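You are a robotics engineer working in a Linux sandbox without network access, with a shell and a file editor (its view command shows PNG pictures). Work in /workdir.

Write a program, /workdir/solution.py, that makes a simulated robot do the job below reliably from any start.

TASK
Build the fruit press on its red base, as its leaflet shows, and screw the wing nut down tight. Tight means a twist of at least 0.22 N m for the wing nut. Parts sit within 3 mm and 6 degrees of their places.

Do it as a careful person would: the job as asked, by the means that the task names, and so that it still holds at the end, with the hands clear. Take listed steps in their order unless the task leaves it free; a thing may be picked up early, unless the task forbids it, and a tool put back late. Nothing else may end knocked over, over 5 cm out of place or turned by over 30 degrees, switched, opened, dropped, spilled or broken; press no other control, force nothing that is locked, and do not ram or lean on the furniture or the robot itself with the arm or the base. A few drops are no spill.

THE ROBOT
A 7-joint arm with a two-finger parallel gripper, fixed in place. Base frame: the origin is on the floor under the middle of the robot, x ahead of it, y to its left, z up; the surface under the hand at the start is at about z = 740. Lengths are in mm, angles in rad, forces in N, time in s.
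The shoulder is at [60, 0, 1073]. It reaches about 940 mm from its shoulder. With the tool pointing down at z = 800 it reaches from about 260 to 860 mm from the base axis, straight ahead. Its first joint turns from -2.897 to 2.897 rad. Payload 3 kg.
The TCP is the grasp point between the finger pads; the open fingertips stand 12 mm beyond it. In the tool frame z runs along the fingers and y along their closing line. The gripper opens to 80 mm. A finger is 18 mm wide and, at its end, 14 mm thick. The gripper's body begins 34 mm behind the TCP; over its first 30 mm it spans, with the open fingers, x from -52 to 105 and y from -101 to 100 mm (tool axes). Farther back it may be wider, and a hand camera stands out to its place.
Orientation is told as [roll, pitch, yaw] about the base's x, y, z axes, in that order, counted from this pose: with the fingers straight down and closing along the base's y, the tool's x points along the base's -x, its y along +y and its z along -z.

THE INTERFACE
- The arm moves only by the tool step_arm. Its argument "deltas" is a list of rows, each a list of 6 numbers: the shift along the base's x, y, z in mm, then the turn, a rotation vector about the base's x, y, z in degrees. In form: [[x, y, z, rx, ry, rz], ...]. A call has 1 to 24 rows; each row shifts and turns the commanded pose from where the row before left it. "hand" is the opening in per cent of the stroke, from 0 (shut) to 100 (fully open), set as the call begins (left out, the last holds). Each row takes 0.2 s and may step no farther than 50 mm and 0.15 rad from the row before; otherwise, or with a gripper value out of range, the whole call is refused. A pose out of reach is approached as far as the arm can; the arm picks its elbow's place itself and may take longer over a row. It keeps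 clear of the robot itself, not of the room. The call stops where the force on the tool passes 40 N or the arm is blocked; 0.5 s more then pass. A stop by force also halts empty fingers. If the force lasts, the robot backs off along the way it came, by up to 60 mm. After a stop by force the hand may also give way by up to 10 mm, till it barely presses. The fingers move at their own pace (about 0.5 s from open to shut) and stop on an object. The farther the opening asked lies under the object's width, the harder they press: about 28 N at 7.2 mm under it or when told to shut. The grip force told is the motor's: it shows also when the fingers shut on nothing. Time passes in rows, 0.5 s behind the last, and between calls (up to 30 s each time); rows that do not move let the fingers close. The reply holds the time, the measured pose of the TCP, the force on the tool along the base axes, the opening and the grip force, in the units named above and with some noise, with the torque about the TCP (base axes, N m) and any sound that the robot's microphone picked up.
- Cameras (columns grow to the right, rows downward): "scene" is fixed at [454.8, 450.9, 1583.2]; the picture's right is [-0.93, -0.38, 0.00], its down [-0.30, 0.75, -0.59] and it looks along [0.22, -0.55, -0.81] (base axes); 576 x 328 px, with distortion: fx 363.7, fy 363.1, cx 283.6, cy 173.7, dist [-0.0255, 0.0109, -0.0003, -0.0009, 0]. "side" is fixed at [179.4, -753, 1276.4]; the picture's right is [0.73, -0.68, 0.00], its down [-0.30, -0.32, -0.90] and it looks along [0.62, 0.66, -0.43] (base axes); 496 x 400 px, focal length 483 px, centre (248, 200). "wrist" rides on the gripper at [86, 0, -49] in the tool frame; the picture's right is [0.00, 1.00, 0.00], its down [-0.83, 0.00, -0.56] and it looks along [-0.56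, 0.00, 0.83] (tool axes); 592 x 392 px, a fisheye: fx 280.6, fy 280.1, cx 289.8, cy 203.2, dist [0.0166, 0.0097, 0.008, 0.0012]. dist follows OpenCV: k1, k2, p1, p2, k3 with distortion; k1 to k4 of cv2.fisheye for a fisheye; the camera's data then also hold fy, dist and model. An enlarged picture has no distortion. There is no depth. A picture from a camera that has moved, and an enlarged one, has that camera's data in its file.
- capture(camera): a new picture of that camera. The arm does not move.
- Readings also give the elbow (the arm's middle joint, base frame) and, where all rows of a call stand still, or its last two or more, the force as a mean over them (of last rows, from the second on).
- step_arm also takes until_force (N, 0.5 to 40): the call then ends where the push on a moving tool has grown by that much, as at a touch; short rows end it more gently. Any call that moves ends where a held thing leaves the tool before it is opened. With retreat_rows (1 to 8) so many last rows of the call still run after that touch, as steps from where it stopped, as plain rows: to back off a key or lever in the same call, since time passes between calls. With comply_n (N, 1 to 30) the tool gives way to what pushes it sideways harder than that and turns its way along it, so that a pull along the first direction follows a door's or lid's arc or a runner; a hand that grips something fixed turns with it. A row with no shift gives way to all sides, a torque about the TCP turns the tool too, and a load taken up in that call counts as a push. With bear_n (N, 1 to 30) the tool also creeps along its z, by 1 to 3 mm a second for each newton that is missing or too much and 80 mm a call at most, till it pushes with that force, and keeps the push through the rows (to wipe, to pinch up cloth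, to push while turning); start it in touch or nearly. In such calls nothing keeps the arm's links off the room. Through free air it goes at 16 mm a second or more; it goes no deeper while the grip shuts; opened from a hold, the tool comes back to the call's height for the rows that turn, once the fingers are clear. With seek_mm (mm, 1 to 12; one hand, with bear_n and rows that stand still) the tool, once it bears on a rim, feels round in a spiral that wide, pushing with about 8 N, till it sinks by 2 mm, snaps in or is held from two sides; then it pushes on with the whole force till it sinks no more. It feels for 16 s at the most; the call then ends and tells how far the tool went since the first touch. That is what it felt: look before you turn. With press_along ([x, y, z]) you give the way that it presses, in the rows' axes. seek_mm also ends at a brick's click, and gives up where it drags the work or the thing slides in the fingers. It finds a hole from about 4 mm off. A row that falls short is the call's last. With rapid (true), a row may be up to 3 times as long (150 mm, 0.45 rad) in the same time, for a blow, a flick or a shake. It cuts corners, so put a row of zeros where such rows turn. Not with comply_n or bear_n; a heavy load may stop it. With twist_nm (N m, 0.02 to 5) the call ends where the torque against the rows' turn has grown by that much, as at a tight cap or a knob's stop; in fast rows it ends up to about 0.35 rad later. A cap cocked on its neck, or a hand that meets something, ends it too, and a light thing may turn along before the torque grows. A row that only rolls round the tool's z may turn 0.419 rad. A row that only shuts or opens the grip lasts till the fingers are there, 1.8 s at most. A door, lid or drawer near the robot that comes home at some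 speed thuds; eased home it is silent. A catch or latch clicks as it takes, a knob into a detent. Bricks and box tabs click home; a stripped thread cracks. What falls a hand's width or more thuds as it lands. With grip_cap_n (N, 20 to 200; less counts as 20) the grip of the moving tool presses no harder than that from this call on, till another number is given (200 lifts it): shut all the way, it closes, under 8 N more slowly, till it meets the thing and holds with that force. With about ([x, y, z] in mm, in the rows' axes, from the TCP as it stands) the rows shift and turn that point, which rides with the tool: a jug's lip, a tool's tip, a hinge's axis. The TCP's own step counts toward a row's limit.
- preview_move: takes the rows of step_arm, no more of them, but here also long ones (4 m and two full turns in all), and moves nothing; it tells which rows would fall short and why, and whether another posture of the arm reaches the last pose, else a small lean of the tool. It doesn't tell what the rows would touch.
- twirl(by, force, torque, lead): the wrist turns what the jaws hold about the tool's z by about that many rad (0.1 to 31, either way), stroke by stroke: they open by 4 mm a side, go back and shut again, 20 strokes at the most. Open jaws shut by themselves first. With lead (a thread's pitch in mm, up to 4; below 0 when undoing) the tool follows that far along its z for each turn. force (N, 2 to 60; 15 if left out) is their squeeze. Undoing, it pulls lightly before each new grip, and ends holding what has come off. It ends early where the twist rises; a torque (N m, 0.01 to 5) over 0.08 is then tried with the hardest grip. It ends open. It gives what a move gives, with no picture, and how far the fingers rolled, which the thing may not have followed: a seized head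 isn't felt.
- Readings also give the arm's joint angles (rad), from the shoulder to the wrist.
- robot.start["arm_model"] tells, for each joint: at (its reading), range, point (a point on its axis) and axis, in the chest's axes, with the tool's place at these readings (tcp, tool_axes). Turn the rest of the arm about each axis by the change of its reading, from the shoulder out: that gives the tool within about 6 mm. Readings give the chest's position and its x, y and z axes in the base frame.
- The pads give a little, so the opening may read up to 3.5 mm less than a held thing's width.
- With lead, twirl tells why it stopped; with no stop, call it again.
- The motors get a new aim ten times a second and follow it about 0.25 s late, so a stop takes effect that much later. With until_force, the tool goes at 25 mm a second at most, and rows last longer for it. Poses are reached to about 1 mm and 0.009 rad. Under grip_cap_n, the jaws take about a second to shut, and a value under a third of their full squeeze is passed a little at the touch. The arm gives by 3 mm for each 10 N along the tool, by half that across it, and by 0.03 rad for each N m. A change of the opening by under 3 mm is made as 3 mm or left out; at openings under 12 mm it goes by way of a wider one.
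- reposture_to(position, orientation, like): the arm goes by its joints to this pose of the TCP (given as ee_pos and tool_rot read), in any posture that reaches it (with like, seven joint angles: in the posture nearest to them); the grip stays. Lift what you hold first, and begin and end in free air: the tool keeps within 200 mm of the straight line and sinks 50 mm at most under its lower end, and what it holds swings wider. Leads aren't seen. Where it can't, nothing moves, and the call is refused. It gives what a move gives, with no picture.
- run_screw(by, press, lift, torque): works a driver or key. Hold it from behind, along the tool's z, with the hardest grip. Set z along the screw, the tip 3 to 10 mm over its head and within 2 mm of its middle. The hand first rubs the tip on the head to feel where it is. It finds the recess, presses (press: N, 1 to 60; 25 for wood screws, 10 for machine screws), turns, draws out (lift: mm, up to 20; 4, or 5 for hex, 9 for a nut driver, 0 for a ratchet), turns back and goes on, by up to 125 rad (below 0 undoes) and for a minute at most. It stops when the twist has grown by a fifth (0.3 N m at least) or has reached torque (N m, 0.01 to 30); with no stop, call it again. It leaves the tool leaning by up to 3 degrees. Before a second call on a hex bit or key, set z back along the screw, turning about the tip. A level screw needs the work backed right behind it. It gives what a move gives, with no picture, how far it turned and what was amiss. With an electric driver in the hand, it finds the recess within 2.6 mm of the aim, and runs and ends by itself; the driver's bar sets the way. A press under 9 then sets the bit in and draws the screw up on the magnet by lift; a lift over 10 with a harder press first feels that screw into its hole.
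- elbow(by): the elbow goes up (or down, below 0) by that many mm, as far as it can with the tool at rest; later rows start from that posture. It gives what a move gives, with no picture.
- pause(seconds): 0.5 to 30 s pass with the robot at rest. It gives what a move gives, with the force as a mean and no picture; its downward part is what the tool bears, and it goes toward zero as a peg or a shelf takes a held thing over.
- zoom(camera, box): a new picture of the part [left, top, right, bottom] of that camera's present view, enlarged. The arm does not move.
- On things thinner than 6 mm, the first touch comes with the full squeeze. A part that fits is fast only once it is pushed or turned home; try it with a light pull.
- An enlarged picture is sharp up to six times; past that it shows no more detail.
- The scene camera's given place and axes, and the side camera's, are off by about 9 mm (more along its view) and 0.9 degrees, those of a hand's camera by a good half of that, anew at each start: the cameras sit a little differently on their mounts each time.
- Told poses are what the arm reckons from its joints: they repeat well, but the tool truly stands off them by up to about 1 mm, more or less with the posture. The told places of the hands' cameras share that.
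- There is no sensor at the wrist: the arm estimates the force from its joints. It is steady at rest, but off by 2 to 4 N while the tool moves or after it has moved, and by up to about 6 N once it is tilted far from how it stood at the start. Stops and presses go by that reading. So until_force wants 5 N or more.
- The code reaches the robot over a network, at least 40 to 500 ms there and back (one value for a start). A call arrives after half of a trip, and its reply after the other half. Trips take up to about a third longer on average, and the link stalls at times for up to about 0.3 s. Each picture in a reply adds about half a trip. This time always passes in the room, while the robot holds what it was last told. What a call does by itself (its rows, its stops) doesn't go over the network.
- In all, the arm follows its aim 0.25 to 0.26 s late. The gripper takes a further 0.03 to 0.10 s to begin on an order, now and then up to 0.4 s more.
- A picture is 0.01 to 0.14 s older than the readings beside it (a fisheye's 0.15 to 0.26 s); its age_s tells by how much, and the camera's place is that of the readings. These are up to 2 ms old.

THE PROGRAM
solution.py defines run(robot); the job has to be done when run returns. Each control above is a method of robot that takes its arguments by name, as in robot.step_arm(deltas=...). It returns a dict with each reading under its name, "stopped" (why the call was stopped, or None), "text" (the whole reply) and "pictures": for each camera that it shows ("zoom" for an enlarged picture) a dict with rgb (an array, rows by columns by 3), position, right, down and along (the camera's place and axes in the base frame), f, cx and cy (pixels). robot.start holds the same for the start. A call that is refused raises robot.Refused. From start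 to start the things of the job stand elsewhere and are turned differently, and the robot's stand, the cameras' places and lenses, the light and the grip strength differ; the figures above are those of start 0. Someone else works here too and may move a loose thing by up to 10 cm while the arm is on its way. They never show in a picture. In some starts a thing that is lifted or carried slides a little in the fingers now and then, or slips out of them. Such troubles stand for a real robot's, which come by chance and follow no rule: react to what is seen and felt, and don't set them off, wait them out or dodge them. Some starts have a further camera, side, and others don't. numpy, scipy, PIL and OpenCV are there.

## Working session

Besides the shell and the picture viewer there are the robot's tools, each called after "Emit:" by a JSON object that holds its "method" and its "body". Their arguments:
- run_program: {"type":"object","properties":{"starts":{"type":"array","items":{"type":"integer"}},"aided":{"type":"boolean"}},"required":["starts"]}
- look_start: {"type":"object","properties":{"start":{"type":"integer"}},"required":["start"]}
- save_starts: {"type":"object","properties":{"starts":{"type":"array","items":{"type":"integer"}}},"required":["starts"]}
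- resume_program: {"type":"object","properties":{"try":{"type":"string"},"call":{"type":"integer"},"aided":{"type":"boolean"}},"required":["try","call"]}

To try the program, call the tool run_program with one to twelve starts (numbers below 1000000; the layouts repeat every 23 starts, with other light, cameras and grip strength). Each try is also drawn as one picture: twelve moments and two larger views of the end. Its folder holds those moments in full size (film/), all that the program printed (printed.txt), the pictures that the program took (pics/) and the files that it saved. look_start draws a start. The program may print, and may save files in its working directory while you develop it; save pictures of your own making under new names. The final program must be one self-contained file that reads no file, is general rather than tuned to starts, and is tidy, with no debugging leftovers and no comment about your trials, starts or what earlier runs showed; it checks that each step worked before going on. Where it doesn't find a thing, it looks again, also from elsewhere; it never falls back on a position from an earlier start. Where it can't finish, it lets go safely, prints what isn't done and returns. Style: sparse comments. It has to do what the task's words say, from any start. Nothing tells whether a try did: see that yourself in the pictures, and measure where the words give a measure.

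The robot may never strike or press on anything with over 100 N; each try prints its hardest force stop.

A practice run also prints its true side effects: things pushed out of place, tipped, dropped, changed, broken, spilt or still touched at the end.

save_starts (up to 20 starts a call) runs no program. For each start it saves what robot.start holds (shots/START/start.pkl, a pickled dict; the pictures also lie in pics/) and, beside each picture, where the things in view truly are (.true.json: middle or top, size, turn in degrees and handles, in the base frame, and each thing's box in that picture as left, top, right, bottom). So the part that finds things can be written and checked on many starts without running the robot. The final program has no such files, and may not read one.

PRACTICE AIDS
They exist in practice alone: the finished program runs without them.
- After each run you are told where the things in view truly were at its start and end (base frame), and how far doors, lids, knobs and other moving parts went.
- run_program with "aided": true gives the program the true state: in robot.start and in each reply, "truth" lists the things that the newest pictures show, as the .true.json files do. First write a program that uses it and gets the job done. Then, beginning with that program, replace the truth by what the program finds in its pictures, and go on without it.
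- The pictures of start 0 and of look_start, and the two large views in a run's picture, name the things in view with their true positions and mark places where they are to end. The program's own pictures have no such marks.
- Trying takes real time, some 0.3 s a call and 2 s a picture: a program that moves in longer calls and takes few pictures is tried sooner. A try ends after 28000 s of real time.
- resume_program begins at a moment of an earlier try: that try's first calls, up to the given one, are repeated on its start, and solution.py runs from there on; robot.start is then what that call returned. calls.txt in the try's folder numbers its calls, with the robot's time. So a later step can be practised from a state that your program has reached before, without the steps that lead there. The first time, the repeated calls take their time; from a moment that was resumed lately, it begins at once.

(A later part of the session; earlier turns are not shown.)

```bash
cd /workdir; cat runs/042_start12/log.txt | cut -c1-230 | head -150
```

```text
[-1 0] grip stave 25.2 [  0.     0.   -76.98] 0.7 [696.74 -26.94 846.19] [0.94 0.7  0.  ] 26.0 2.03
[-1 0] make room stave [696.74 -26.94 769.21]
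[0 1012] last look stave [0.23 0.06] 0.63 0.75
[0 1012] set down [469.54 -99.95 816.6 ] [-0.24  0.7   0.  ] 0.0
[0 1012] down at 0.5 [469.56 -99.76 739.31]
[0 1012] stave [469.56 -99.76 739.71] [1.33 0.   0.  ] pocket 5.66 2.51
[0 1012] grip stave 24.9 [  0.     0.   -76.98] 0.7 [673.74 -43.66 846.19] [0.31 0.7  0.  ] 26.0 2.03
[0 1012] make room stave [673.74 -43.66 769.21]
[1 1059] last look stave [0.26 1.43] 0.71 0.77
[1 1059] set down [469.51  60.05 816.3 ] [0.15 0.7  0.  ] 0.0
[1 1059] down at 0.39999999999997726 [469.82  60.1  739.31]
[1 1059] stave [469.82  60.1  739.71] [1.72 0.   0.  ] pocket 5.03 1.89
[1 1059] drag stave [786.39 -25.86 744.51] [788.42 -25.79 760.53] [0.42 0.   0.  ] [  2.41 -79.96   0.  ]
[9 1159] examined stave [ 789.58 -101.07  745.88] [([789.6, -101.1, 744.4], 1.56, 0.77), ([789.6, -101.0, 744.2], 1.56, 0.73), ([789.9, -101.3, 747.6], 1.49, 0.64)]
[9 1159] found stave [ 747.13 -102.97  743.84] 0.045086555177804966 1.5576277717799067 -3.1006578182595104 0.7731291436584176
[9 1159] stave [469.82  60.1  739.71] [1.72 0.   0.  ] pocket 5.03 1.89
[9 1159] grip stave 30.2 [  8.75  -0.   -47.27] -1.56 [ 794.24 -100.85  753.21] [0.05 0.   0.  ] 38.39 9.72
[10 1166] last look stave [-0.07 -0.13] 0.89 0.67
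[10 1166] set down [ 544.59 -379.93  752.95] [-0.66  0.01  0.  ] 1.5707963267948966
[10 1166] down at 0.8483269978584076 [ 507.54 -350.88  744.31]
[10 1166] stave [469.82  60.1  739.71] [1.72 0.   0.  ] pocket 5.03 1.89
[10 1166] grip stave 17.7 [ 11.89  -0.   -76.2 ] -0.97 [ 514.46 -356.31  756.2 ] [2.48 0.6  0.  ] 38.0 14.36
[11 1198] last look stave [ 0.7  -0.16] 0.98 1.0
[11 1198] set down [ 544.59 -379.93  815.6 ] [-1.19 -0.97  0.  ] 0.0
[11 1198] down at 1.5012378714047827 [ 548.95 -390.46  739.31]
[11 1198] stave [469.82  60.1  739.71] [1.72 0.   0.  ] pocket 5.03 1.89
[11 1198] MISSED stave 8 the hand did not get where it was sent
[11 1198] preview would fall short: row 1, 2, 3, 4, 5, 6, 7, 8, 9, 10, 11, 12, 13, 14, 15, 16, 17, 18, 19, 20, 21 (row 1: joint 5, 6 at its end (1 is at the shoulder); short by 9.0 mm and 0.017 rad; another posture of the arm reac
[11 1198] preview would fall short: row 1, 2, 3, 4, 5, 6, 7, 8, 9, 10, 11, 12, 13, 14, 15, 16, 17, 18, 19, 20, 21 (row 1: joint 5, 6 at its end (1 is at the shoulder); short by 9.0 mm and 0.017 rad; another posture of the arm reac
[11 1198] preview would fall short: row 1, 2, 3, 4, 5, 6, 7, 8, 9, 10, 11, 12, 13, 14, 15, 16, 17, 18, 19, 20, 21 (row 1: joint 5, 6 at its end (1 is at the shoulder); short by 9.0 mm and 0.017 rad; another posture of the arm reac
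[11 1198] preview would fall short: row 1, 2, 3, 4, 5, 6, 7, 8, 9, 10, 11, 12, 13, 14, 15, 16, 17, 18, 19, 20, 21 (row 1: joint 5, 6 at its end (1 is at the shoulder); short by 9.0 mm and 0.017 rad; another posture of the arm reac
[11 1198] preview would fall short: row 1, 2, 3, 4, 5, 6, 7, 8, 9, 10, 11, 12, 13, 14, 15, 16, 17, 18, 19, 20, 21 (row 1: joint 5, 6 at its end (1 is at the shoulder); short by 9.0 mm and 0.017 rad; another posture of the arm reac
[11 1198] preview would fall short: row 1, 2, 3, 4, 5, 6, 7, 8, 9, 10, 11, 12, 13, 14, 15, 16, 17, 18, 19, 20, 21 (row 1: joint 5, 6 at its end (1 is at the shoulder); short by 9.0 mm and 0.017 rad; another posture of the arm reac
[11 1198] preview would fall short: row 1, 2, 3, 4, 5, 6, 7, 8, 9, 10, 11, 12, 13, 14, 15, 16, 17, 18, 19, 20, 21 (row 1: joint 5, 6 at its end (1 is at the shoulder); short by 9.0 mm and 0.017 rad; another posture of the arm reac
[11 1198] preview would fall short: row 1, 2, 3, 4, 5, 6, 7, 8, 9, 10, 11, 12, 13, 14, 15, 16, 17, 18, 19, 20, 21 (row 1: joint 5, 6 at its end (1 is at the shoulder); short by 9.0 mm and 0.017 rad; another posture of the arm reac
[11 1198] preview would fall short: row 1, 2, 3, 4, 5, 6, 7, 8, 9, 10, 11, 12, 13, 14, 15, 16, 17, 18, 19, 20, 21 (row 1: joint 5, 6 at its end (1 is at the shoulder); short by 9.0 mm and 0.017 rad; another posture of the arm reac
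[11 1198] preview would fall short: row 1, 2, 3, 4, 5, 6, 7, 8, 9, 10, 11, 12, 13, 14, 15, 16, 17, 18, 19, 20, 21 (row 1: joint 5, 6 at its end (1 is at the shoulder); short by 9.0 mm and 0.017 rad; another posture of the arm reac
[11 1198] preview would fall short: row 1, 2, 3, 4, 5, 6, 7, 8, 9, 10, 11, 12, 13, 14, 15, 16, 17, 18, 19, 20, 21 (row 1: joint 5, 6 at its end (1 is at the shoulder); short by 9.0 mm and 0.017 rad; another posture of the arm reac
[11 1198] preview would fall short: row 1, 2, 3, 4, 5, 6, 7, 8, 9, 10, 11, 12, 13, 14, 15, 16, 17, 18, 19, 20, 21 (row 1: joint 5, 6 at its end (1 is at the shoulder); short by 9.0 mm and 0.017 rad; another posture of the arm reac
[11 1198] preview would fall short: row 1, 2, 3, 4, 5, 6, 7, 8, 9, 10, 11, 12, 13, 14, 15, 16, 17, 18, 19, 20, 21 (row 1: joint 5, 6 at its end (1 is at the shoulder); short by 9.0 mm and 0.017 rad; another posture of the arm reac
[11 1198] preview would fall short: row 1, 2, 3, 4, 5, 6, 7, 8, 9, 10, 11, 12, 13, 14, 15, 16, 17, 18, 19, 20, 21 (row 1: joint 5, 6 at its end (1 is at the shoulder); short by 9.0 mm and 0.017 rad; another posture of the arm reac
[11 1198] preview would fall short: row 1, 2, 3, 4, 5, 6, 7, 8, 9, 10, 11, 12, 13, 14, 15, 16, 17, 18, 19, 20, 21 (row 1: joint 5, 6 at its end (1 is at the shoulder); short by 9.0 mm and 0.017 rad; another posture of the arm reac
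[11 1198] preview would fall short: row 1, 2, 3, 4, 5, 6, 7, 8, 9, 10, 11, 12, 13, 14, 15, 16, 17, 18, 19, 20, 21 (row 1: joint 5, 6 at its end (1 is at the shoulder); short by 9.0 mm and 0.017 rad; another posture of the arm reac
[11 1198] preview would fall short: row 1, 2, 3, 4, 5, 6, 7, 8, 9, 10, 11, 12, 13, 14, 15, 16, 17, 18, 19, 20, 21 (row 1: joint 5, 6 at its end (1 is at the shoulder); short by 9.0 mm and 0.017 rad; another posture of the arm reac
[11 1198] preview would fall short: row 1, 2, 3, 4, 5, 6, 7, 8, 9, 10, 11, 12, 13, 14, 15, 16, 17, 18, 19, 20, 21 (row 1: joint 5, 6 at its end (1 is at the shoulder); short by 9.0 mm and 0.017 rad; another posture of the arm reac
[11 1198] preview would fall short: row 1, 2, 3, 4, 5, 6, 7, 8, 9, 10, 11, 12, 13, 14, 15, 16, 17, 18, 19, 20, 21 (row 1: joint 5, 6 at its end (1 is at the shoulder); short by 9.0 mm and 0.017 rad; another posture of the arm reac
[11 1198] preview would fall short: row 1, 2, 3, 4, 5, 6, 7, 8, 9, 10, 11, 12, 13, 14, 15, 16, 17, 18, 19, 20, 21 (row 1: joint 5, 6 at its end (1 is at the shoulder); short by 9.0 mm and 0.017 rad; another posture of the arm reac
[11 1198] preview would fall short: row 1, 2, 3, 4, 5, 6, 7, 8, 9, 10, 11, 12, 13, 14, 15, 16, 17, 18, 19, 20, 21 (row 1: joint 5, 6 at its end (1 is at the shoulder); short by 9.0 mm and 0.017 rad; another posture of the arm reac
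[11 1198] preview would fall short: row 1, 2, 3, 4, 5, 6, 7, 8, 9, 10, 11, 12, 13, 14, 15, 16, 17, 18, 19, 20, 21 (row 1: joint 5, 6 at its end (1 is at the shoulder); short by 9.0 mm and 0.017 rad; another posture of the arm reac
[11 1198] preview would fall short: row 1, 2, 3, 4, 5, 6, 10, 11, 12 (row 1: joint 5, 6 at its end (1 is at the shoulder); short by 9.0 mm and 0.017 rad; another posture of the arm reaches the last pose)
[11 1198] preview would fall short: row 1, 2, 3, 4, 5, 6, 7, 8, 9, 10, 11, 12, 13, 14, 15, 16, 17, 18, 19, 20, 21 (row 1: joint 5, 6 at its end (1 is at the shoulder); short by 9.0 mm and 0.017 rad; another posture of the arm reac
[11 1198] preview would fall short: row 1, 2, 3, 4, 5, 6, 7, 8, 9, 10, 11, 12, 13, 14, 15, 16, 17, 18, 19, 20, 21 (row 1: joint 5, 6 at its end (1 is at the shoulder); short by 9.0 mm and 0.017 rad; another posture of the arm reac
[11 1198] preview would fall short: row 1, 2, 3, 4, 5, 6, 10, 11, 12 (row 1: joint 5, 6 at its end (1 is at the shoulder); short by 9.0 mm and 0.017 rad; another posture of the arm reaches the last pose)
[11 1198] preview would fall short: row 1, 2, 3, 4, 5, 6, 7, 8, 9, 10, 11, 12, 13, 14, 15, 16, 17, 18, 19, 20, 21 (row 1: joint 5, 6 at its end (1 is at the shoulder); short by 9.0 mm and 0.017 rad; another posture of the arm reac
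[11 1198] preview would fall short: row 1, 2, 3, 4, 5, 6, 7, 8, 9, 10, 11, 12, 13, 14, 15, 16, 17, 18, 19, 20, 21 (row 1: joint 5, 6 at its end (1 is at the shoulder); short by 9.0 mm and 0.017 rad; another posture of the arm reac
[11 1198] preview would fall short: row 1, 2, 3, 4, 5, 6, 7, 8, 9, 10, 11, 12, 13, 14, 15, 16, 17, 18, 19, 20, 21 (row 1: joint 5, 6 at its end (1 is at the shoulder); short by 9.0 mm and 0.017 rad; another posture of the arm reac
[11 1198] preview would fall short: row 1, 2, 3, 4, 5, 6, 7, 8, 9, 10, 11, 12, 13, 14, 15, 16, 17, 18, 19, 20, 21 (row 1: joint 5, 6 at its end (1 is at the shoulder); short by 9.0 mm and 0.017 rad; another posture of the arm reac
[11 1198] preview would fall short: row 1, 2, 3, 4, 5, 6, 7, 8, 9, 10, 11, 12, 13, 14, 15, 16, 17, 18, 19, 20, 21 (row 1: joint 5, 6 at its end (1 is at the shoulder); short by 9.0 mm and 0.017 rad; another posture of the arm reac
[11 1198] preview would fall short: row 1, 2, 3, 4, 5, 6, 7, 8, 9, 10, 11, 12, 13, 14, 15, 16, 17, 18, 19, 20, 21 (row 1: joint 5, 6 at its end (1 is at the shoulder); short by 9.0 mm and 0.017 rad; another posture of the arm reac
[11 1198] preview would fall short: row 1, 2, 3, 4, 5, 6, 7, 8, 9, 10, 11, 12, 13, 14, 15, 16, 17, 18, 19, 20, 21 (row 1: joint 5, 6 at its end (1 is at the shoulder); short by 9.0 mm and 0.017 rad; another posture of the arm reac
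[11 1198] preview would fall short: row 1, 2, 3, 4, 5, 6, 7, 8, 9, 10, 11, 12, 13, 14, 15, 16, 17, 18, 19, 20, 21 (row 1: joint 5, 6 at its end (1 is at the shoulder); short by 9.0 mm and 0.017 rad; another posture of the arm reac
[11 1198] preview would fall short: row 1, 2, 3, 4, 5, 6, 7, 8, 9, 10, 11, 12, 13, 14, 15, 16, 17, 18, 19, 20, 21 (row 1: joint 5, 6 at its end (1 is at the shoulder); short by 9.0 mm and 0.017 rad; another posture of the arm reac
[11 1198] preview would fall short: row 1, 2, 3, 4, 5, 6, 7, 8, 9, 10, 11, 12, 13, 14, 15, 16, 17, 18, 19, 20, 21 (row 1: joint 5, 6 at its end (1 is at the shoulder); short by 9.0 mm and 0.017 rad; another posture of the arm reac
[11 1198] preview would fall short: row 1, 2, 3, 4, 5, 6, 7, 8, 9, 10, 11, 12, 13, 14, 15, 16, 17, 18, 19, 20, 21 (row 1: joint 5, 6 at its end (1 is at the shoulder); short by 9.0 mm and 0.017 rad; another posture of the arm reac
[11 1198] preview would fall short: row 1, 2, 3, 4, 5, 6, 7, 8, 9, 10, 11, 12, 13, 14, 15, 16, 17, 18, 19, 20, 21 (row 1: joint 5, 6 at its end (1 is at the shoulder); short by 9.0 mm and 0.017 rad; another posture of the arm reac
[11 1198] preview would fall short: row 1, 2, 3, 4, 5, 6, 7, 8, 9, 10, 11, 12, 13, 14, 15, 16, 17, 18, 19, 20, 21 (row 1: joint 5, 6 at its end (1 is at the shoulder); short by 9.0 mm and 0.017 rad; another posture of the arm reac
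[11 1198] preview would fall short: row 1, 2, 3, 4, 5, 6, 10, 11, 12 (row 1: joint 5, 6 at its end (1 is at the shoulder); short by 9.0 mm and 0.017 rad; another posture of the arm reaches the last pose)
[11 1198] preview would fall short: row 1, 2, 3, 4, 5, 6, 7, 8, 9, 10, 11, 12, 13, 14, 15, 16, 17, 18, 19, 20, 21 (row 1: joint 5, 6 at its end (1 is at the shoulder); short by 9.0 mm and 0.017 rad; another posture of the arm reac
[11 1198] preview would fall short: row 1, 2, 3, 4, 5, 6, 7, 8, 9, 10, 11, 12, 13, 14, 15, 16, 17, 18, 19, 20, 21 (row 1: joint 5, 6 at its end (1 is at the shoulder); short by 9.0 mm and 0.017 rad; another posture of the arm reac
[11 1198] preview would fall short: row 1, 2, 3, 4, 5, 6, 7, 8, 9, 10, 11, 12, 13, 14, 15, 16, 17, 18, 19, 20, 21 (row 1: joint 5, 6 at its end (1 is at the shoulder); short by 9.0 mm and 0.017 rad; another posture of the arm reac
[11 1198] preview would fall short: row 1, 2, 3, 4, 5, 6, 7, 8, 9, 10, 11, 12, 13, 14, 15, 16, 17, 18, 19, 20, 21 (row 1: joint 5, 6 at its end (1 is at the shoulder); short by 9.0 mm and 0.017 rad; another posture of the arm reac
[11 1198] preview would fall short: row 1, 2, 3, 4, 5, 6, 7, 8, 9, 10, 11, 12, 13, 14, 15, 16, 17, 18, 19, 20 (row 1: joint 5, 6 at its end (1 is at the shoulder); short by 9.0 mm and 0.017 rad; another posture of the arm reaches 
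[11 1198] preview would fall short: row 1, 2, 3, 4, 5, 6, 7, 8, 9, 10, 11, 12, 13, 14, 15, 16, 17, 18, 19, 20 (row 1: joint 5, 6 at its end (1 is at the shoulder); short by 9.0 mm and 0.017 rad; another posture of the arm reaches 
[11 1198] preview would fall short: row 1, 2, 3, 4, 5, 6, 7, 8, 9, 10, 11, 12, 13, 14, 15, 16, 17, 18, 19, 20 (row 1: joint 5, 6 at its end (1 is at the shoulder); short by 9.0 mm and 0.017 rad; another posture of the arm reaches 
[11 1198] preview would fall short: row 1, 2, 3, 4, 5, 6, 7, 8, 9, 10, 11, 12, 13, 14, 15, 16, 17, 18, 19, 20 (row 1: joint 5, 6 at its end (1 is at the shoulder); short by 9.0 mm and 0.017 rad; another posture of the arm reaches 
[11 1198] preview would fall short: row 1, 2, 3, 4, 5, 6, 7, 8, 9, 10, 11, 12, 13, 14, 15, 16, 17, 18, 19, 20, 21 (row 1: joint 5, 6 at its end (1 is at the shoulder); short by 9.0 mm and 0.017 rad; another posture of the arm reac
[11 1198] preview would fall short: row 1, 2, 3, 4, 5, 6, 7, 8, 9, 10, 11, 12, 13, 14, 15, 16, 17, 18, 19, 20, 21 (row 1: joint 5, 6 at its end (1 is at the shoulder); short by 9.0 mm and 0.017 rad; another posture of the arm reac
[11 1198] preview would fall short: row 1, 2, 3, 4, 5, 6, 7, 8, 9, 10, 11, 12, 13, 14, 15, 16, 17, 18, 19, 20, 21 (row 1: joint 5, 6 at its end (1 is at the shoulder); short by 9.0 mm and 0.017 rad; another posture of the arm reac
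[11 1198] preview would fall short: row 1, 2, 3, 4, 5, 6, 7, 8, 9, 10, 11, 12, 13, 14, 15, 16, 17, 18, 19, 20, 21 (row 1: joint 5, 6 at its end (1 is at the shoulder); short by 9.0 mm and 0.017 rad; another posture of the arm reac
[11 1198] preview would fall short: row 1, 2, 3, 4, 5, 6, 7, 8, 9, 10, 11, 12, 13, 14, 15, 16, 17, 18, 19, 20, 21 (row 1: joint 5, 6 at its end (1 is at the shoulder); short by 9.0 mm and 0.017 rad; another posture of the arm reac
[11 1198] preview would fall short: row 1, 2, 3, 4, 5, 6, 7, 8, 9, 10, 11, 12, 13, 14, 15, 16, 17, 18, 19, 20, 21 (row 1: joint 5, 6 at its end (1 is at the shoulder); short by 9.0 mm and 0.017 rad; another posture of the arm reac
[11 1198] preview would fall short: row 1, 2, 3, 4, 5, 6, 7, 8, 9, 10, 11, 12, 13, 14, 15, 16, 17, 18, 19, 20 (row 1: joint 5, 6 at its end (1 is at the shoulder); short by 9.0 mm and 0.017 rad; another posture of the arm reaches 
[11 1198] preview would fall short: row 1, 2, 3, 4, 5, 6, 7, 8, 9, 10, 11, 12, 13, 14, 15, 16, 17, 18, 19, 20 (row 1: joint 5, 6 at its end (1 is at the shoulder); short by 9.0 mm and 0.017 rad; another posture of the arm reaches 
[11 1198] preview would fall short: row 1, 2, 3, 4, 5, 6, 7, 8, 9, 10, 11, 12, 13, 14, 15, 16, 17, 18, 19, 20, 21 (row 1: joint 5, 6 at its end (1 is at the shoulder); short by 9.0 mm and 0.017 rad; another posture of the arm reac
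< truncated lines 85-86 >
...] preview would fall short: row 1, 2, 3, 4, 5, 6, 7, 8, 9, 10, 11, 12, 13, 14, 15, 16, 17, 18, 19, 20, 21 (row 1: joint 5, 6 at its end (1 is at the shoulder); short by 9.0 mm and 0.017 rad; another posture of the arm reac
[11 1198] preview would fall short: row 1, 2, 3, 4, 5, 6, 7, 8, 9, 10, 11, 12, 13, 14, 15, 16, 17, 18, 19, 20, 21 (row 1: joint 5, 6 at its end (1 is at the shoulder); short by 9.0 mm and 0.017 rad; another posture of the arm reac
[11 1198] preview would fall short: row 1, 2, 3, 4, 5, 6, 7, 8, 9, 10, 11, 12, 13, 14, 15, 16, 17, 18, 19, 20, 21 (row 1: joint 5, 6 at its end (1 is at the shoulder); short by 9.0 mm and 0.017 rad; another posture of the arm reac
[11 1198] preview would fall short: row 1, 2, 3, 4, 5, 6, 7, 8, 9, 10, 11, 12, 13, 14, 15, 16, 17, 18, 19, 20, 21 (row 1: joint 5, 6 at its end (1 is at the shoulder); short by 9.0 mm and 0.017 rad; another posture of the arm reac
[11 1198] preview would fall short: row 1, 2, 3, 4, 5, 6, 7, 8, 9, 10, 11, 12, 13, 14, 15, 16, 17, 18, 19, 20, 21 (row 1: joint 5, 6 at its end (1 is at the shoulder); short by 9.0 mm and 0.017 rad; another posture of the arm reac
[11 1198] preview would fall short: row 1, 2, 3, 4, 5, 6, 7, 8, 9, 10, 11, 12, 13, 14, 15, 16, 17, 18, 19, 20, 21 (row 1: joint 5, 6 at its end (1 is at the shoulder); short by 9.0 mm and 0.017 rad; another posture of the arm reac
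[11 1198] preview would fall short: row 1, 2, 3, 4, 5, 6, 7, 8, 9, 10, 11, 12, 13, 14, 15, 16, 17, 18, 19, 20 (row 1: joint 5, 6 at its end (1 is at the shoulder); short by 9.0 mm and 0.017 rad; another posture of the arm reaches 
[11 1198] preview would fall short: row 1, 2, 3, 4, 5, 6, 7, 8, 9, 10, 11, 12, 13, 14, 15, 16, 17, 18, 19, 20 (row 1: joint 5, 6 at its end (1 is at the shoulder); short by 9.0 mm and 0.017 rad; another posture of the arm reaches 
[11 1198] preview would fall short: row 1, 2, 3, 4, 5, 6, 7, 8, 9, 10, 11, 12, 13, 14, 15, 16, 17, 18, 19, 20 (row 1: joint 5, 6 at its end (1 is at the shoulder); short by 9.0 mm and 0.017 rad; another posture of the arm reaches 
[11 1198] preview would fall short: row 1, 2, 3, 4, 5, 6, 7, 8, 9, 10, 11, 12, 13, 14, 15, 16, 17, 18, 19, 20 (row 1: joint 5, 6 at its end (1 is at the shoulder); short by 9.0 mm and 0.017 rad; another posture of the arm reaches 
[11 1198] preview would fall short: row 1, 2, 3, 4, 5, 6, 7, 8, 9, 10, 11, 12, 13, 14, 15, 16, 17, 18, 19, 20 (row 1: joint 5, 6 at its end (1 is at the shoulder); short by 9.0 mm and 0.017 rad; another posture of the arm reaches 
[11 1198] preview would fall short: row 1, 2, 3, 4, 5, 6, 7, 8, 9, 10, 11, 12, 13, 14, 15, 16, 17, 18, 19, 20 (row 1: joint 5, 6 at its end (1 is at the shoulder); short by 9.0 mm and 0.017 rad; another posture of the arm reaches 
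[11 1198] preview would fall short: row 1, 2, 3, 4, 5, 6, 7, 8, 9, 10, 11, 12, 13, 14, 15, 16, 17, 18, 19, 20 (row 1: joint 5, 6 at its end (1 is at the shoulder); short by 9.0 mm and 0.017 rad; another posture of the arm reaches 
[11 1198] preview would fall short: row 1, 2, 3, 4, 5, 6, 7, 8, 9, 10, 11, 12, 13, 14, 15, 16, 17, 18, 19, 20 (row 1: joint 5, 6 at its end (1 is at the shoulder); short by 9.0 mm and 0.017 rad; another posture of the arm reaches 
[11 1198] preview would fall short: row 1, 2, 3, 4, 5, 6, 7, 8, 9, 10, 11, 12, 13, 14, 15, 16, 17, 18, 19, 20, 21 (row 1: joint 5, 6 at its end (1 is at the shoulder); short by 9.0 mm and 0.017 rad; another posture of the arm reac
[11 1198] preview would fall short: row 1, 2, 3, 4, 5, 6, 7, 8, 9, 10, 11, 12, 13, 14, 15, 16, 17, 18, 19, 20, 21 (row 1: joint 5, 6 at its end (1 is at the shoulder); short by 9.0 mm and 0.017 rad; another posture of the arm reac
[11 1198] preview would fall short: row 1, 2, 3, 4, 5, 6, 7, 8, 9, 10, 11, 12, 13, 14, 15, 16, 17, 18, 19, 20, 21 (row 1: joint 5, 6 at its end (1 is at the shoulder); short by 9.0 mm and 0.017 rad; another posture of the arm reac
[11 1198] preview would fall short: row 1, 2, 3, 4, 5, 6, 7, 8, 9, 10, 11, 12, 13, 14, 15, 16, 17, 18, 19, 20, 21 (row 1: joint 5, 6 at its end (1 is at the shoulder); short by 9.0 mm and 0.017 rad; another posture of the arm reac
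[11 1198] preview would fall short: row 1, 2, 3, 4, 5, 6, 7, 8, 9, 10, 11, 12, 13, 14, 15, 16, 17, 18, 19, 20, 21 (row 1: joint 5, 6 at its end (1 is at the shoulder); short by 9.0 mm and 0.017 rad; another posture of the arm reac
[11 1198] preview would fall short: row 1, 2, 3, 4, 5, 6, 7, 8, 9, 10, 11, 12, 13, 14, 15, 16, 17, 18, 19, 20, 21 (row 1: joint 5, 6 at its end (1 is at the shoulder); short by 9.0 mm and 0.017 rad; another posture of the arm reac
[11 1198] preview would fall short: row 1, 2, 3, 4, 5, 6, 7, 8, 9, 10, 11, 12, 13, 14, 15, 16, 17, 18, 19, 20, 21 (row 1: joint 5, 6 at its end (1 is at the shoulder); short by 9.0 mm and 0.017 rad; another posture of the arm reac
[11 1198] preview would fall short: row 1, 2, 3, 4, 5, 6, 7, 8, 9, 10, 11, 12, 13, 14, 15, 16, 17, 18, 19, 20, 21 (row 1: joint 5, 6 at its end (1 is at the shoulder); short by 9.0 mm and 0.017 rad; another posture of the arm reac
[11 1198] preview would fall short: row 1, 2, 3, 4, 5, 6, 7, 8, 9, 10, 11, 12, 13, 14, 15, 16, 17, 18, 19, 20, 21 (row 1: joint 5, 6 at its end (1 is at the shoulder); short by 9.0 mm and 0.017 rad; another posture of the arm reac
[11 1198] preview would fall short: row 1, 2, 3, 4, 5, 6, 7, 8, 9, 10, 11, 12, 13, 14, 15, 16, 17, 18, 19, 20, 21 (row 1: joint 5, 6 at its end (1 is at the shoulder); short by 9.0 mm and 0.017 rad; another posture of the arm reac
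[11 1198] preview would fall short: row 1, 2, 3, 4, 5, 6, 7, 8, 9, 10, 11, 12, 13, 14, 15, 16, 17, 18, 19 (row 1: joint 5, 6 at its end (1 is at the shoulder); short by 9.0 mm and 0.017 rad; another posture of the arm reaches the 
[11 1198] preview would fall short: row 1, 2, 3, 4, 5, 6, 7, 8, 9, 10, 11, 12, 13, 14, 15, 16, 17, 18, 19 (row 1: joint 5, 6 at its end (1 is at the shoulder); short by 9.0 mm and 0.017 rad; another posture of the arm reaches the 
[11 1198] preview would fall short: row 1, 2, 3, 4, 5, 6, 7, 8, 9, 10, 11, 12, 13, 14, 15, 16, 17, 18, 19, 20, 21 (row 1: joint 5, 6 at its end (1 is at the shoulder); short by 9.0 mm and 0.017 rad; another posture of the arm reac
[11 1198] preview would fall short: row 1, 2, 3, 4, 5, 6, 7, 8, 9, 10, 11, 12, 13, 14, 15, 16, 17, 18, 19, 20, 21 (row 1: joint 5, 6 at its end (1 is at the shoulder); short by 9.0 mm and 0.017 rad; another posture of the arm reac
[11 1198] preview would fall short: row 1, 2, 3, 4, 5, 6, 7, 8, 9, 10, 11, 12, 13, 14, 15, 16, 17, 18, 19 (row 1: joint 5, 6 at its end (1 is at the shoulder); short by 9.0 mm and 0.017 rad; another posture of the arm reaches the 
[11 1198] preview would fall short: row 1, 2, 3, 4, 5, 6, 7, 8, 9, 10, 11, 12, 13, 14, 15, 16, 17, 18, 19 (row 1: joint 5, 6 at its end (1 is at the shoulder); short by 9.0 mm and 0.017 rad; another posture of the arm reaches the 
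[11 1198] preview would fall short: row 1, 2, 3, 4, 5, 6, 7, 8, 9, 10, 11, 12, 13, 14, 15, 16, 17, 18, 19, 20, 21 (row 1: joint 5, 6 at its end (1 is at the shoulder); short by 9.0 mm and 0.017 rad; another posture of the arm reac
[11 1198] preview would fall short: row 1, 2, 3, 4, 5, 6, 7, 8, 9, 10, 11, 12, 13, 14, 15, 16, 17, 18, 19, 20, 21 (row 1: joint 5, 6 at its end (1 is at the shoulder); short by 9.0 mm and 0.017 rad; another posture of the arm reac
[11 1198] preview would fall short: row 1, 2, 3, 4, 5, 6, 7, 8, 9, 10, 11, 12, 13, 14, 15, 16, 17, 18, 19, 20, 21 (row 1: joint 5, 6 at its end (1 is at the shoulder); short by 9.0 mm and 0.017 rad; another posture of the arm reac
[11 1198] preview would fall short: row 1, 2, 3, 4, 5, 6, 7, 8, 9, 10, 11, 12, 13, 14, 15, 16, 17, 18, 19, 20, 21 (row 1: joint 5, 6 at its end (1 is at the shoulder); short by 9.0 mm and 0.017 rad; another posture of the arm reac
[11 1198] preview would fall short: row 1, 2, 3, 4, 5, 6, 7, 8, 9, 10, 11, 12, 13, 14, 15, 16, 17, 18, 19, 20, 21 (row 1: joint 5, 6 at its end (1 is at the shoulder); short by 9.0 mm and 0.017 rad; another posture of the arm reac
[11 1198] preview would fall short: row 1, 2, 3, 4, 5, 6, 7, 8, 9, 10, 11, 12, 13, 14, 15, 16, 17, 18, 19, 20, 21 (row 1: joint 5, 6 at its end (1 is at the shoulder); short by 9.0 mm and 0.017 rad; another posture of the arm reac
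[11 1198] preview would fall short: row 1, 2, 3, 4, 5, 6, 7, 8, 9, 10, 11, 12, 13, 14, 15, 16, 17, 18, 19, 20, 21 (row 1: joint 5, 6 at its end (1 is at the shoulder); short by 9.0 mm and 0.017 rad; another posture of the arm reac
[11 1198] preview would fall short: row 1, 2, 3, 4, 5, 6, 7, 8, 9, 10, 11, 12, 13, 14, 15, 16, 17, 18, 19, 20, 21 (row 1: joint 5, 6 at its end (1 is at the shoulder); short by 9.0 mm and 0.017 rad; another posture of the arm reac
[11 1198] preview would fall short: row 1, 2, 3, 6, 10, 11, 12 (row 1: joint 5, 6 at its end (1 is at the shoulder); short by 9.0 mm and 0.017 rad; another posture of the arm reaches the last pose)
[11 1198] preview would fall short: row 1, 2, 3, 6, 10, 11, 12 (row 1: joint 5, 6 at its end (1 is at the shoulder); short by 9.0 mm and 0.017 rad; another posture of the arm reaches the last pose)
[11 1198] preview would fall short: row 1, 2, 3, 4, 5, 6, 7, 8, 9, 10, 11, 12, 13, 14, 15, 16, 17, 18, 19, 20, 21 (row 1: joint 5, 6 at its end (1 is at the shoulder); short by 9.0 mm and 0.017 rad; another posture of the arm reac
[11 1198] preview would fall short: row 1, 2, 3, 4, 5, 6, 7, 8, 9, 10, 11, 12, 13, 14, 15, 16, 17, 18, 19, 20, 21 (row 1: joint 5, 6 at its end (1 is at the shoulder); short by 9.0 mm and 0.017 rad; another posture of the arm reac
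[11 1198] preview would fall short: row 1, 2, 3, 6, 10, 11, 12 (row 1: joint 5, 6 at its end (1 is at the shoulder); short by 9.0 mm and 0.017 rad; another posture of the arm reaches the last pose)
[11 1198] preview would fall short: row 1, 2, 3, 6, 10, 11, 12 (row 1: joint 5, 6 at its end (1 is at the shoulder); short by 9.0 mm and 0.017 rad; another posture of the arm reaches the last pose)
[11 1198] preview would fall short: row 1, 2, 3, 4, 5, 6, 7, 8, 9, 10, 11, 12, 13, 14, 15, 16, 17, 18, 19, 20 (row 1: joint 5, 6 at its end (1 is at the shoulder); short by 9.0 mm and 0.017 rad; another posture of the arm reaches 
[11 1198] preview would fall short: row 1, 2, 3, 4, 5, 6, 7, 8, 9, 10, 11, 12, 13, 14, 15, 16, 17, 18, 19, 20 (row 1: joint 5, 6 at its end (1 is at the shoulder); short by 9.0 mm and 0.017 rad; another posture of the arm reaches 
[11 1198] preview would fall short: row 1, 2, 3, 4, 5, 6, 7, 8, 9, 10, 11, 12, 13, 14, 15, 16, 17, 18, 19, 20, 21 (row 1: joint 5, 6 at its end (1 is at the shoulder); short by 9.0 mm and 0.017 rad; another posture of the arm reac
[11 1198] preview would fall short: row 1, 2, 3, 4, 5, 6, 7, 8, 9, 10, 11, 12, 13, 14, 15, 16, 17, 18, 19, 20, 21 (row 1: joint 5, 6 at its end (1 is at the shoulder); short by 9.0 mm and 0.017 rad; another posture of the arm reac
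[11 1198] preview would fall short: row 1, 2, 3, 4, 5, 6, 7, 8, 9, 10, 11, 12, 13, 14, 15, 16, 17, 18, 19, 20, 21 (row 1: joint 5, 6 at its end (1 is at the shoulder); short by 9.0 mm and 0.017 rad; another posture of the arm reac
[11 1198] preview would fall short: row 1, 2, 3, 4, 5, 6, 7, 8, 9, 10, 11, 12, 13, 14, 15, 16, 17, 18, 19, 20, 21 (row 1: joint 5, 6 at its end (1 is at the shoulder); short by 9.0 mm and 0.017 rad; another posture of the arm reac
[11 1198] preview would fall short: row 1, 2, 3, 4, 5, 6, 7, 8, 9, 10, 11, 12, 13, 14, 15, 16, 17, 18, 19, 20, 21 (row 1: joint 5, 6 at its end (1 is at the shoulder); short by 9.0 mm and 0.017 rad; another posture of the arm reac
[11 1198] preview would fall short: row 1, 2, 3, 4, 5, 6, 7, 8, 9, 10, 11, 12, 13, 14, 15, 16, 17, 18, 19, 20, 21 (row 1: joint 5, 6 at its end (1 is at the shoulder); short by 9.0 mm and 0.017 rad; another posture of the arm reac
[11 1198] preview would fall short: row 1, 2, 3, 4, 5, 6, 7, 8, 9, 10, 11, 12, 13, 14, 15, 16, 17, 18, 19, 20, 21 (row 1: joint 5, 6 at its end (1 is at the shoulder); short by 9.0 mm and 0.017 rad; another posture of the arm reac
[11 1198] preview would fall short: row 1, 2, 3, 4, 5, 6, 7, 8, 9, 10, 11, 12, 13, 14, 15, 16, 17, 18, 19, 20, 21 (row 1: joint 5, 6 at its end (1 is at the shoulder); short by 9.0 mm and 0.017 rad; another posture of the arm reac
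[11 1198] preview would fall short: row 1, 2, 3, 4, 5, 6, 7, 8, 9, 10, 11, 12, 13, 14, 15, 16, 17, 18, 19, 20, 21 (row 1: joint 5, 6 at its end (1 is at the shoulder); short by 9.0 mm and 0.017 rad; another posture of the arm reac
[11 1198] preview would fall short: row 1, 2, 3, 4, 5, 6, 7, 8, 9, 10, 11, 12, 13, 14, 15, 16, 17, 18, 19, 20, 21 (row 1: joint 5, 6 at its end (1 is at the shoulder); short by 9.0 mm and 0.017 rad; another posture of the arm reac
[11 1198] preview would fall short: row 1, 2, 3, 4, 5, 6, 7, 8, 9, 10, 11, 12, 13, 14, 15, 16, 17, 18 (row 1: joint 5, 6 at its end (1 is at the shoulder); short by 9.0 mm and 0.017 rad; another posture of the arm reaches the last
[11 1198] preview would fall short: row 1, 2, 3, 4, 5, 6, 7, 8, 9, 10, 11, 12, 13, 14, 15, 16, 17, 18 (row 1: joint 5, 6 at its end (1 is at the shoulder); short by 9.0 mm and 0.017 rad; another posture of the arm reaches the last
[11 1198] preview would fall short: row 1, 2, 3, 4, 5, 6, 7, 8, 9, 10, 11, 12, 13, 14, 15, 16, 17, 18, 19, 20, 21 (row 1: joint 5, 6 at its end (1 is at the shoulder); short by 9.0 mm and 0.017 rad; another posture of the arm reac
[11 1198] preview would fall short: row 1, 2, 3, 4, 5, 6, 7, 8, 9, 10, 11, 12, 13, 14, 15, 16, 17, 18, 19, 20, 21 (row 1: joint 5, 6 at its end (1 is at the shoulder); short by 9.0 mm and 0.017 rad; another posture of the arm reac
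[11 1198] preview would fall short: row 1, 2, 3, 4, 5, 6, 7, 8, 9, 10, 11, 12, 13, 14, 15, 16, 17, 18 (row 1: joint 5, 6 at its end (1 is at the shoulder); short by 9.0 mm and 0.017 rad; another posture of the arm reaches the last
[11 1198] preview would fall short: row 1, 2, 3, 4, 5, 6, 7, 8, 9, 10, 11, 12, 13, 14, 15, 16, 17, 18 (row 1: joint 5, 6 at its end (1 is at the shoulder); short by 9.0 mm and 0.017 rad; another posture of the arm reaches the last
[11 1198] preview would fall short: row 1, 2, 3, 4, 5, 6, 7, 8, 9, 10, 11, 12, 13, 14, 15, 16, 17, 18 (row 1: joint 5, 6 at its end (1 is at the shoulder); short by 9.0 mm and 0.017 rad; another posture of the arm reaches the last
[11 1198] preview would fall short: row 1, 2, 3, 4, 5, 6, 7, 8, 9, 10, 11, 12, 13, 14, 15, 16, 17, 18 (row 1: joint 5, 6 at its end (1 is at the shoulder); short by 9.0 mm and 0.017 rad; another posture of the arm reaches the last
[11 1198] preview would fall short: row 1, 2, 3, 4, 5, 6, 7, 8, 9, 10, 11, 12, 13, 14, 15, 16, 17, 18, 19, 20, 21 (row 1: joint 5, 6 at its end (1 is at the shoulder); short by 9.0 mm and 0.017 rad; another posture of the arm reac
```

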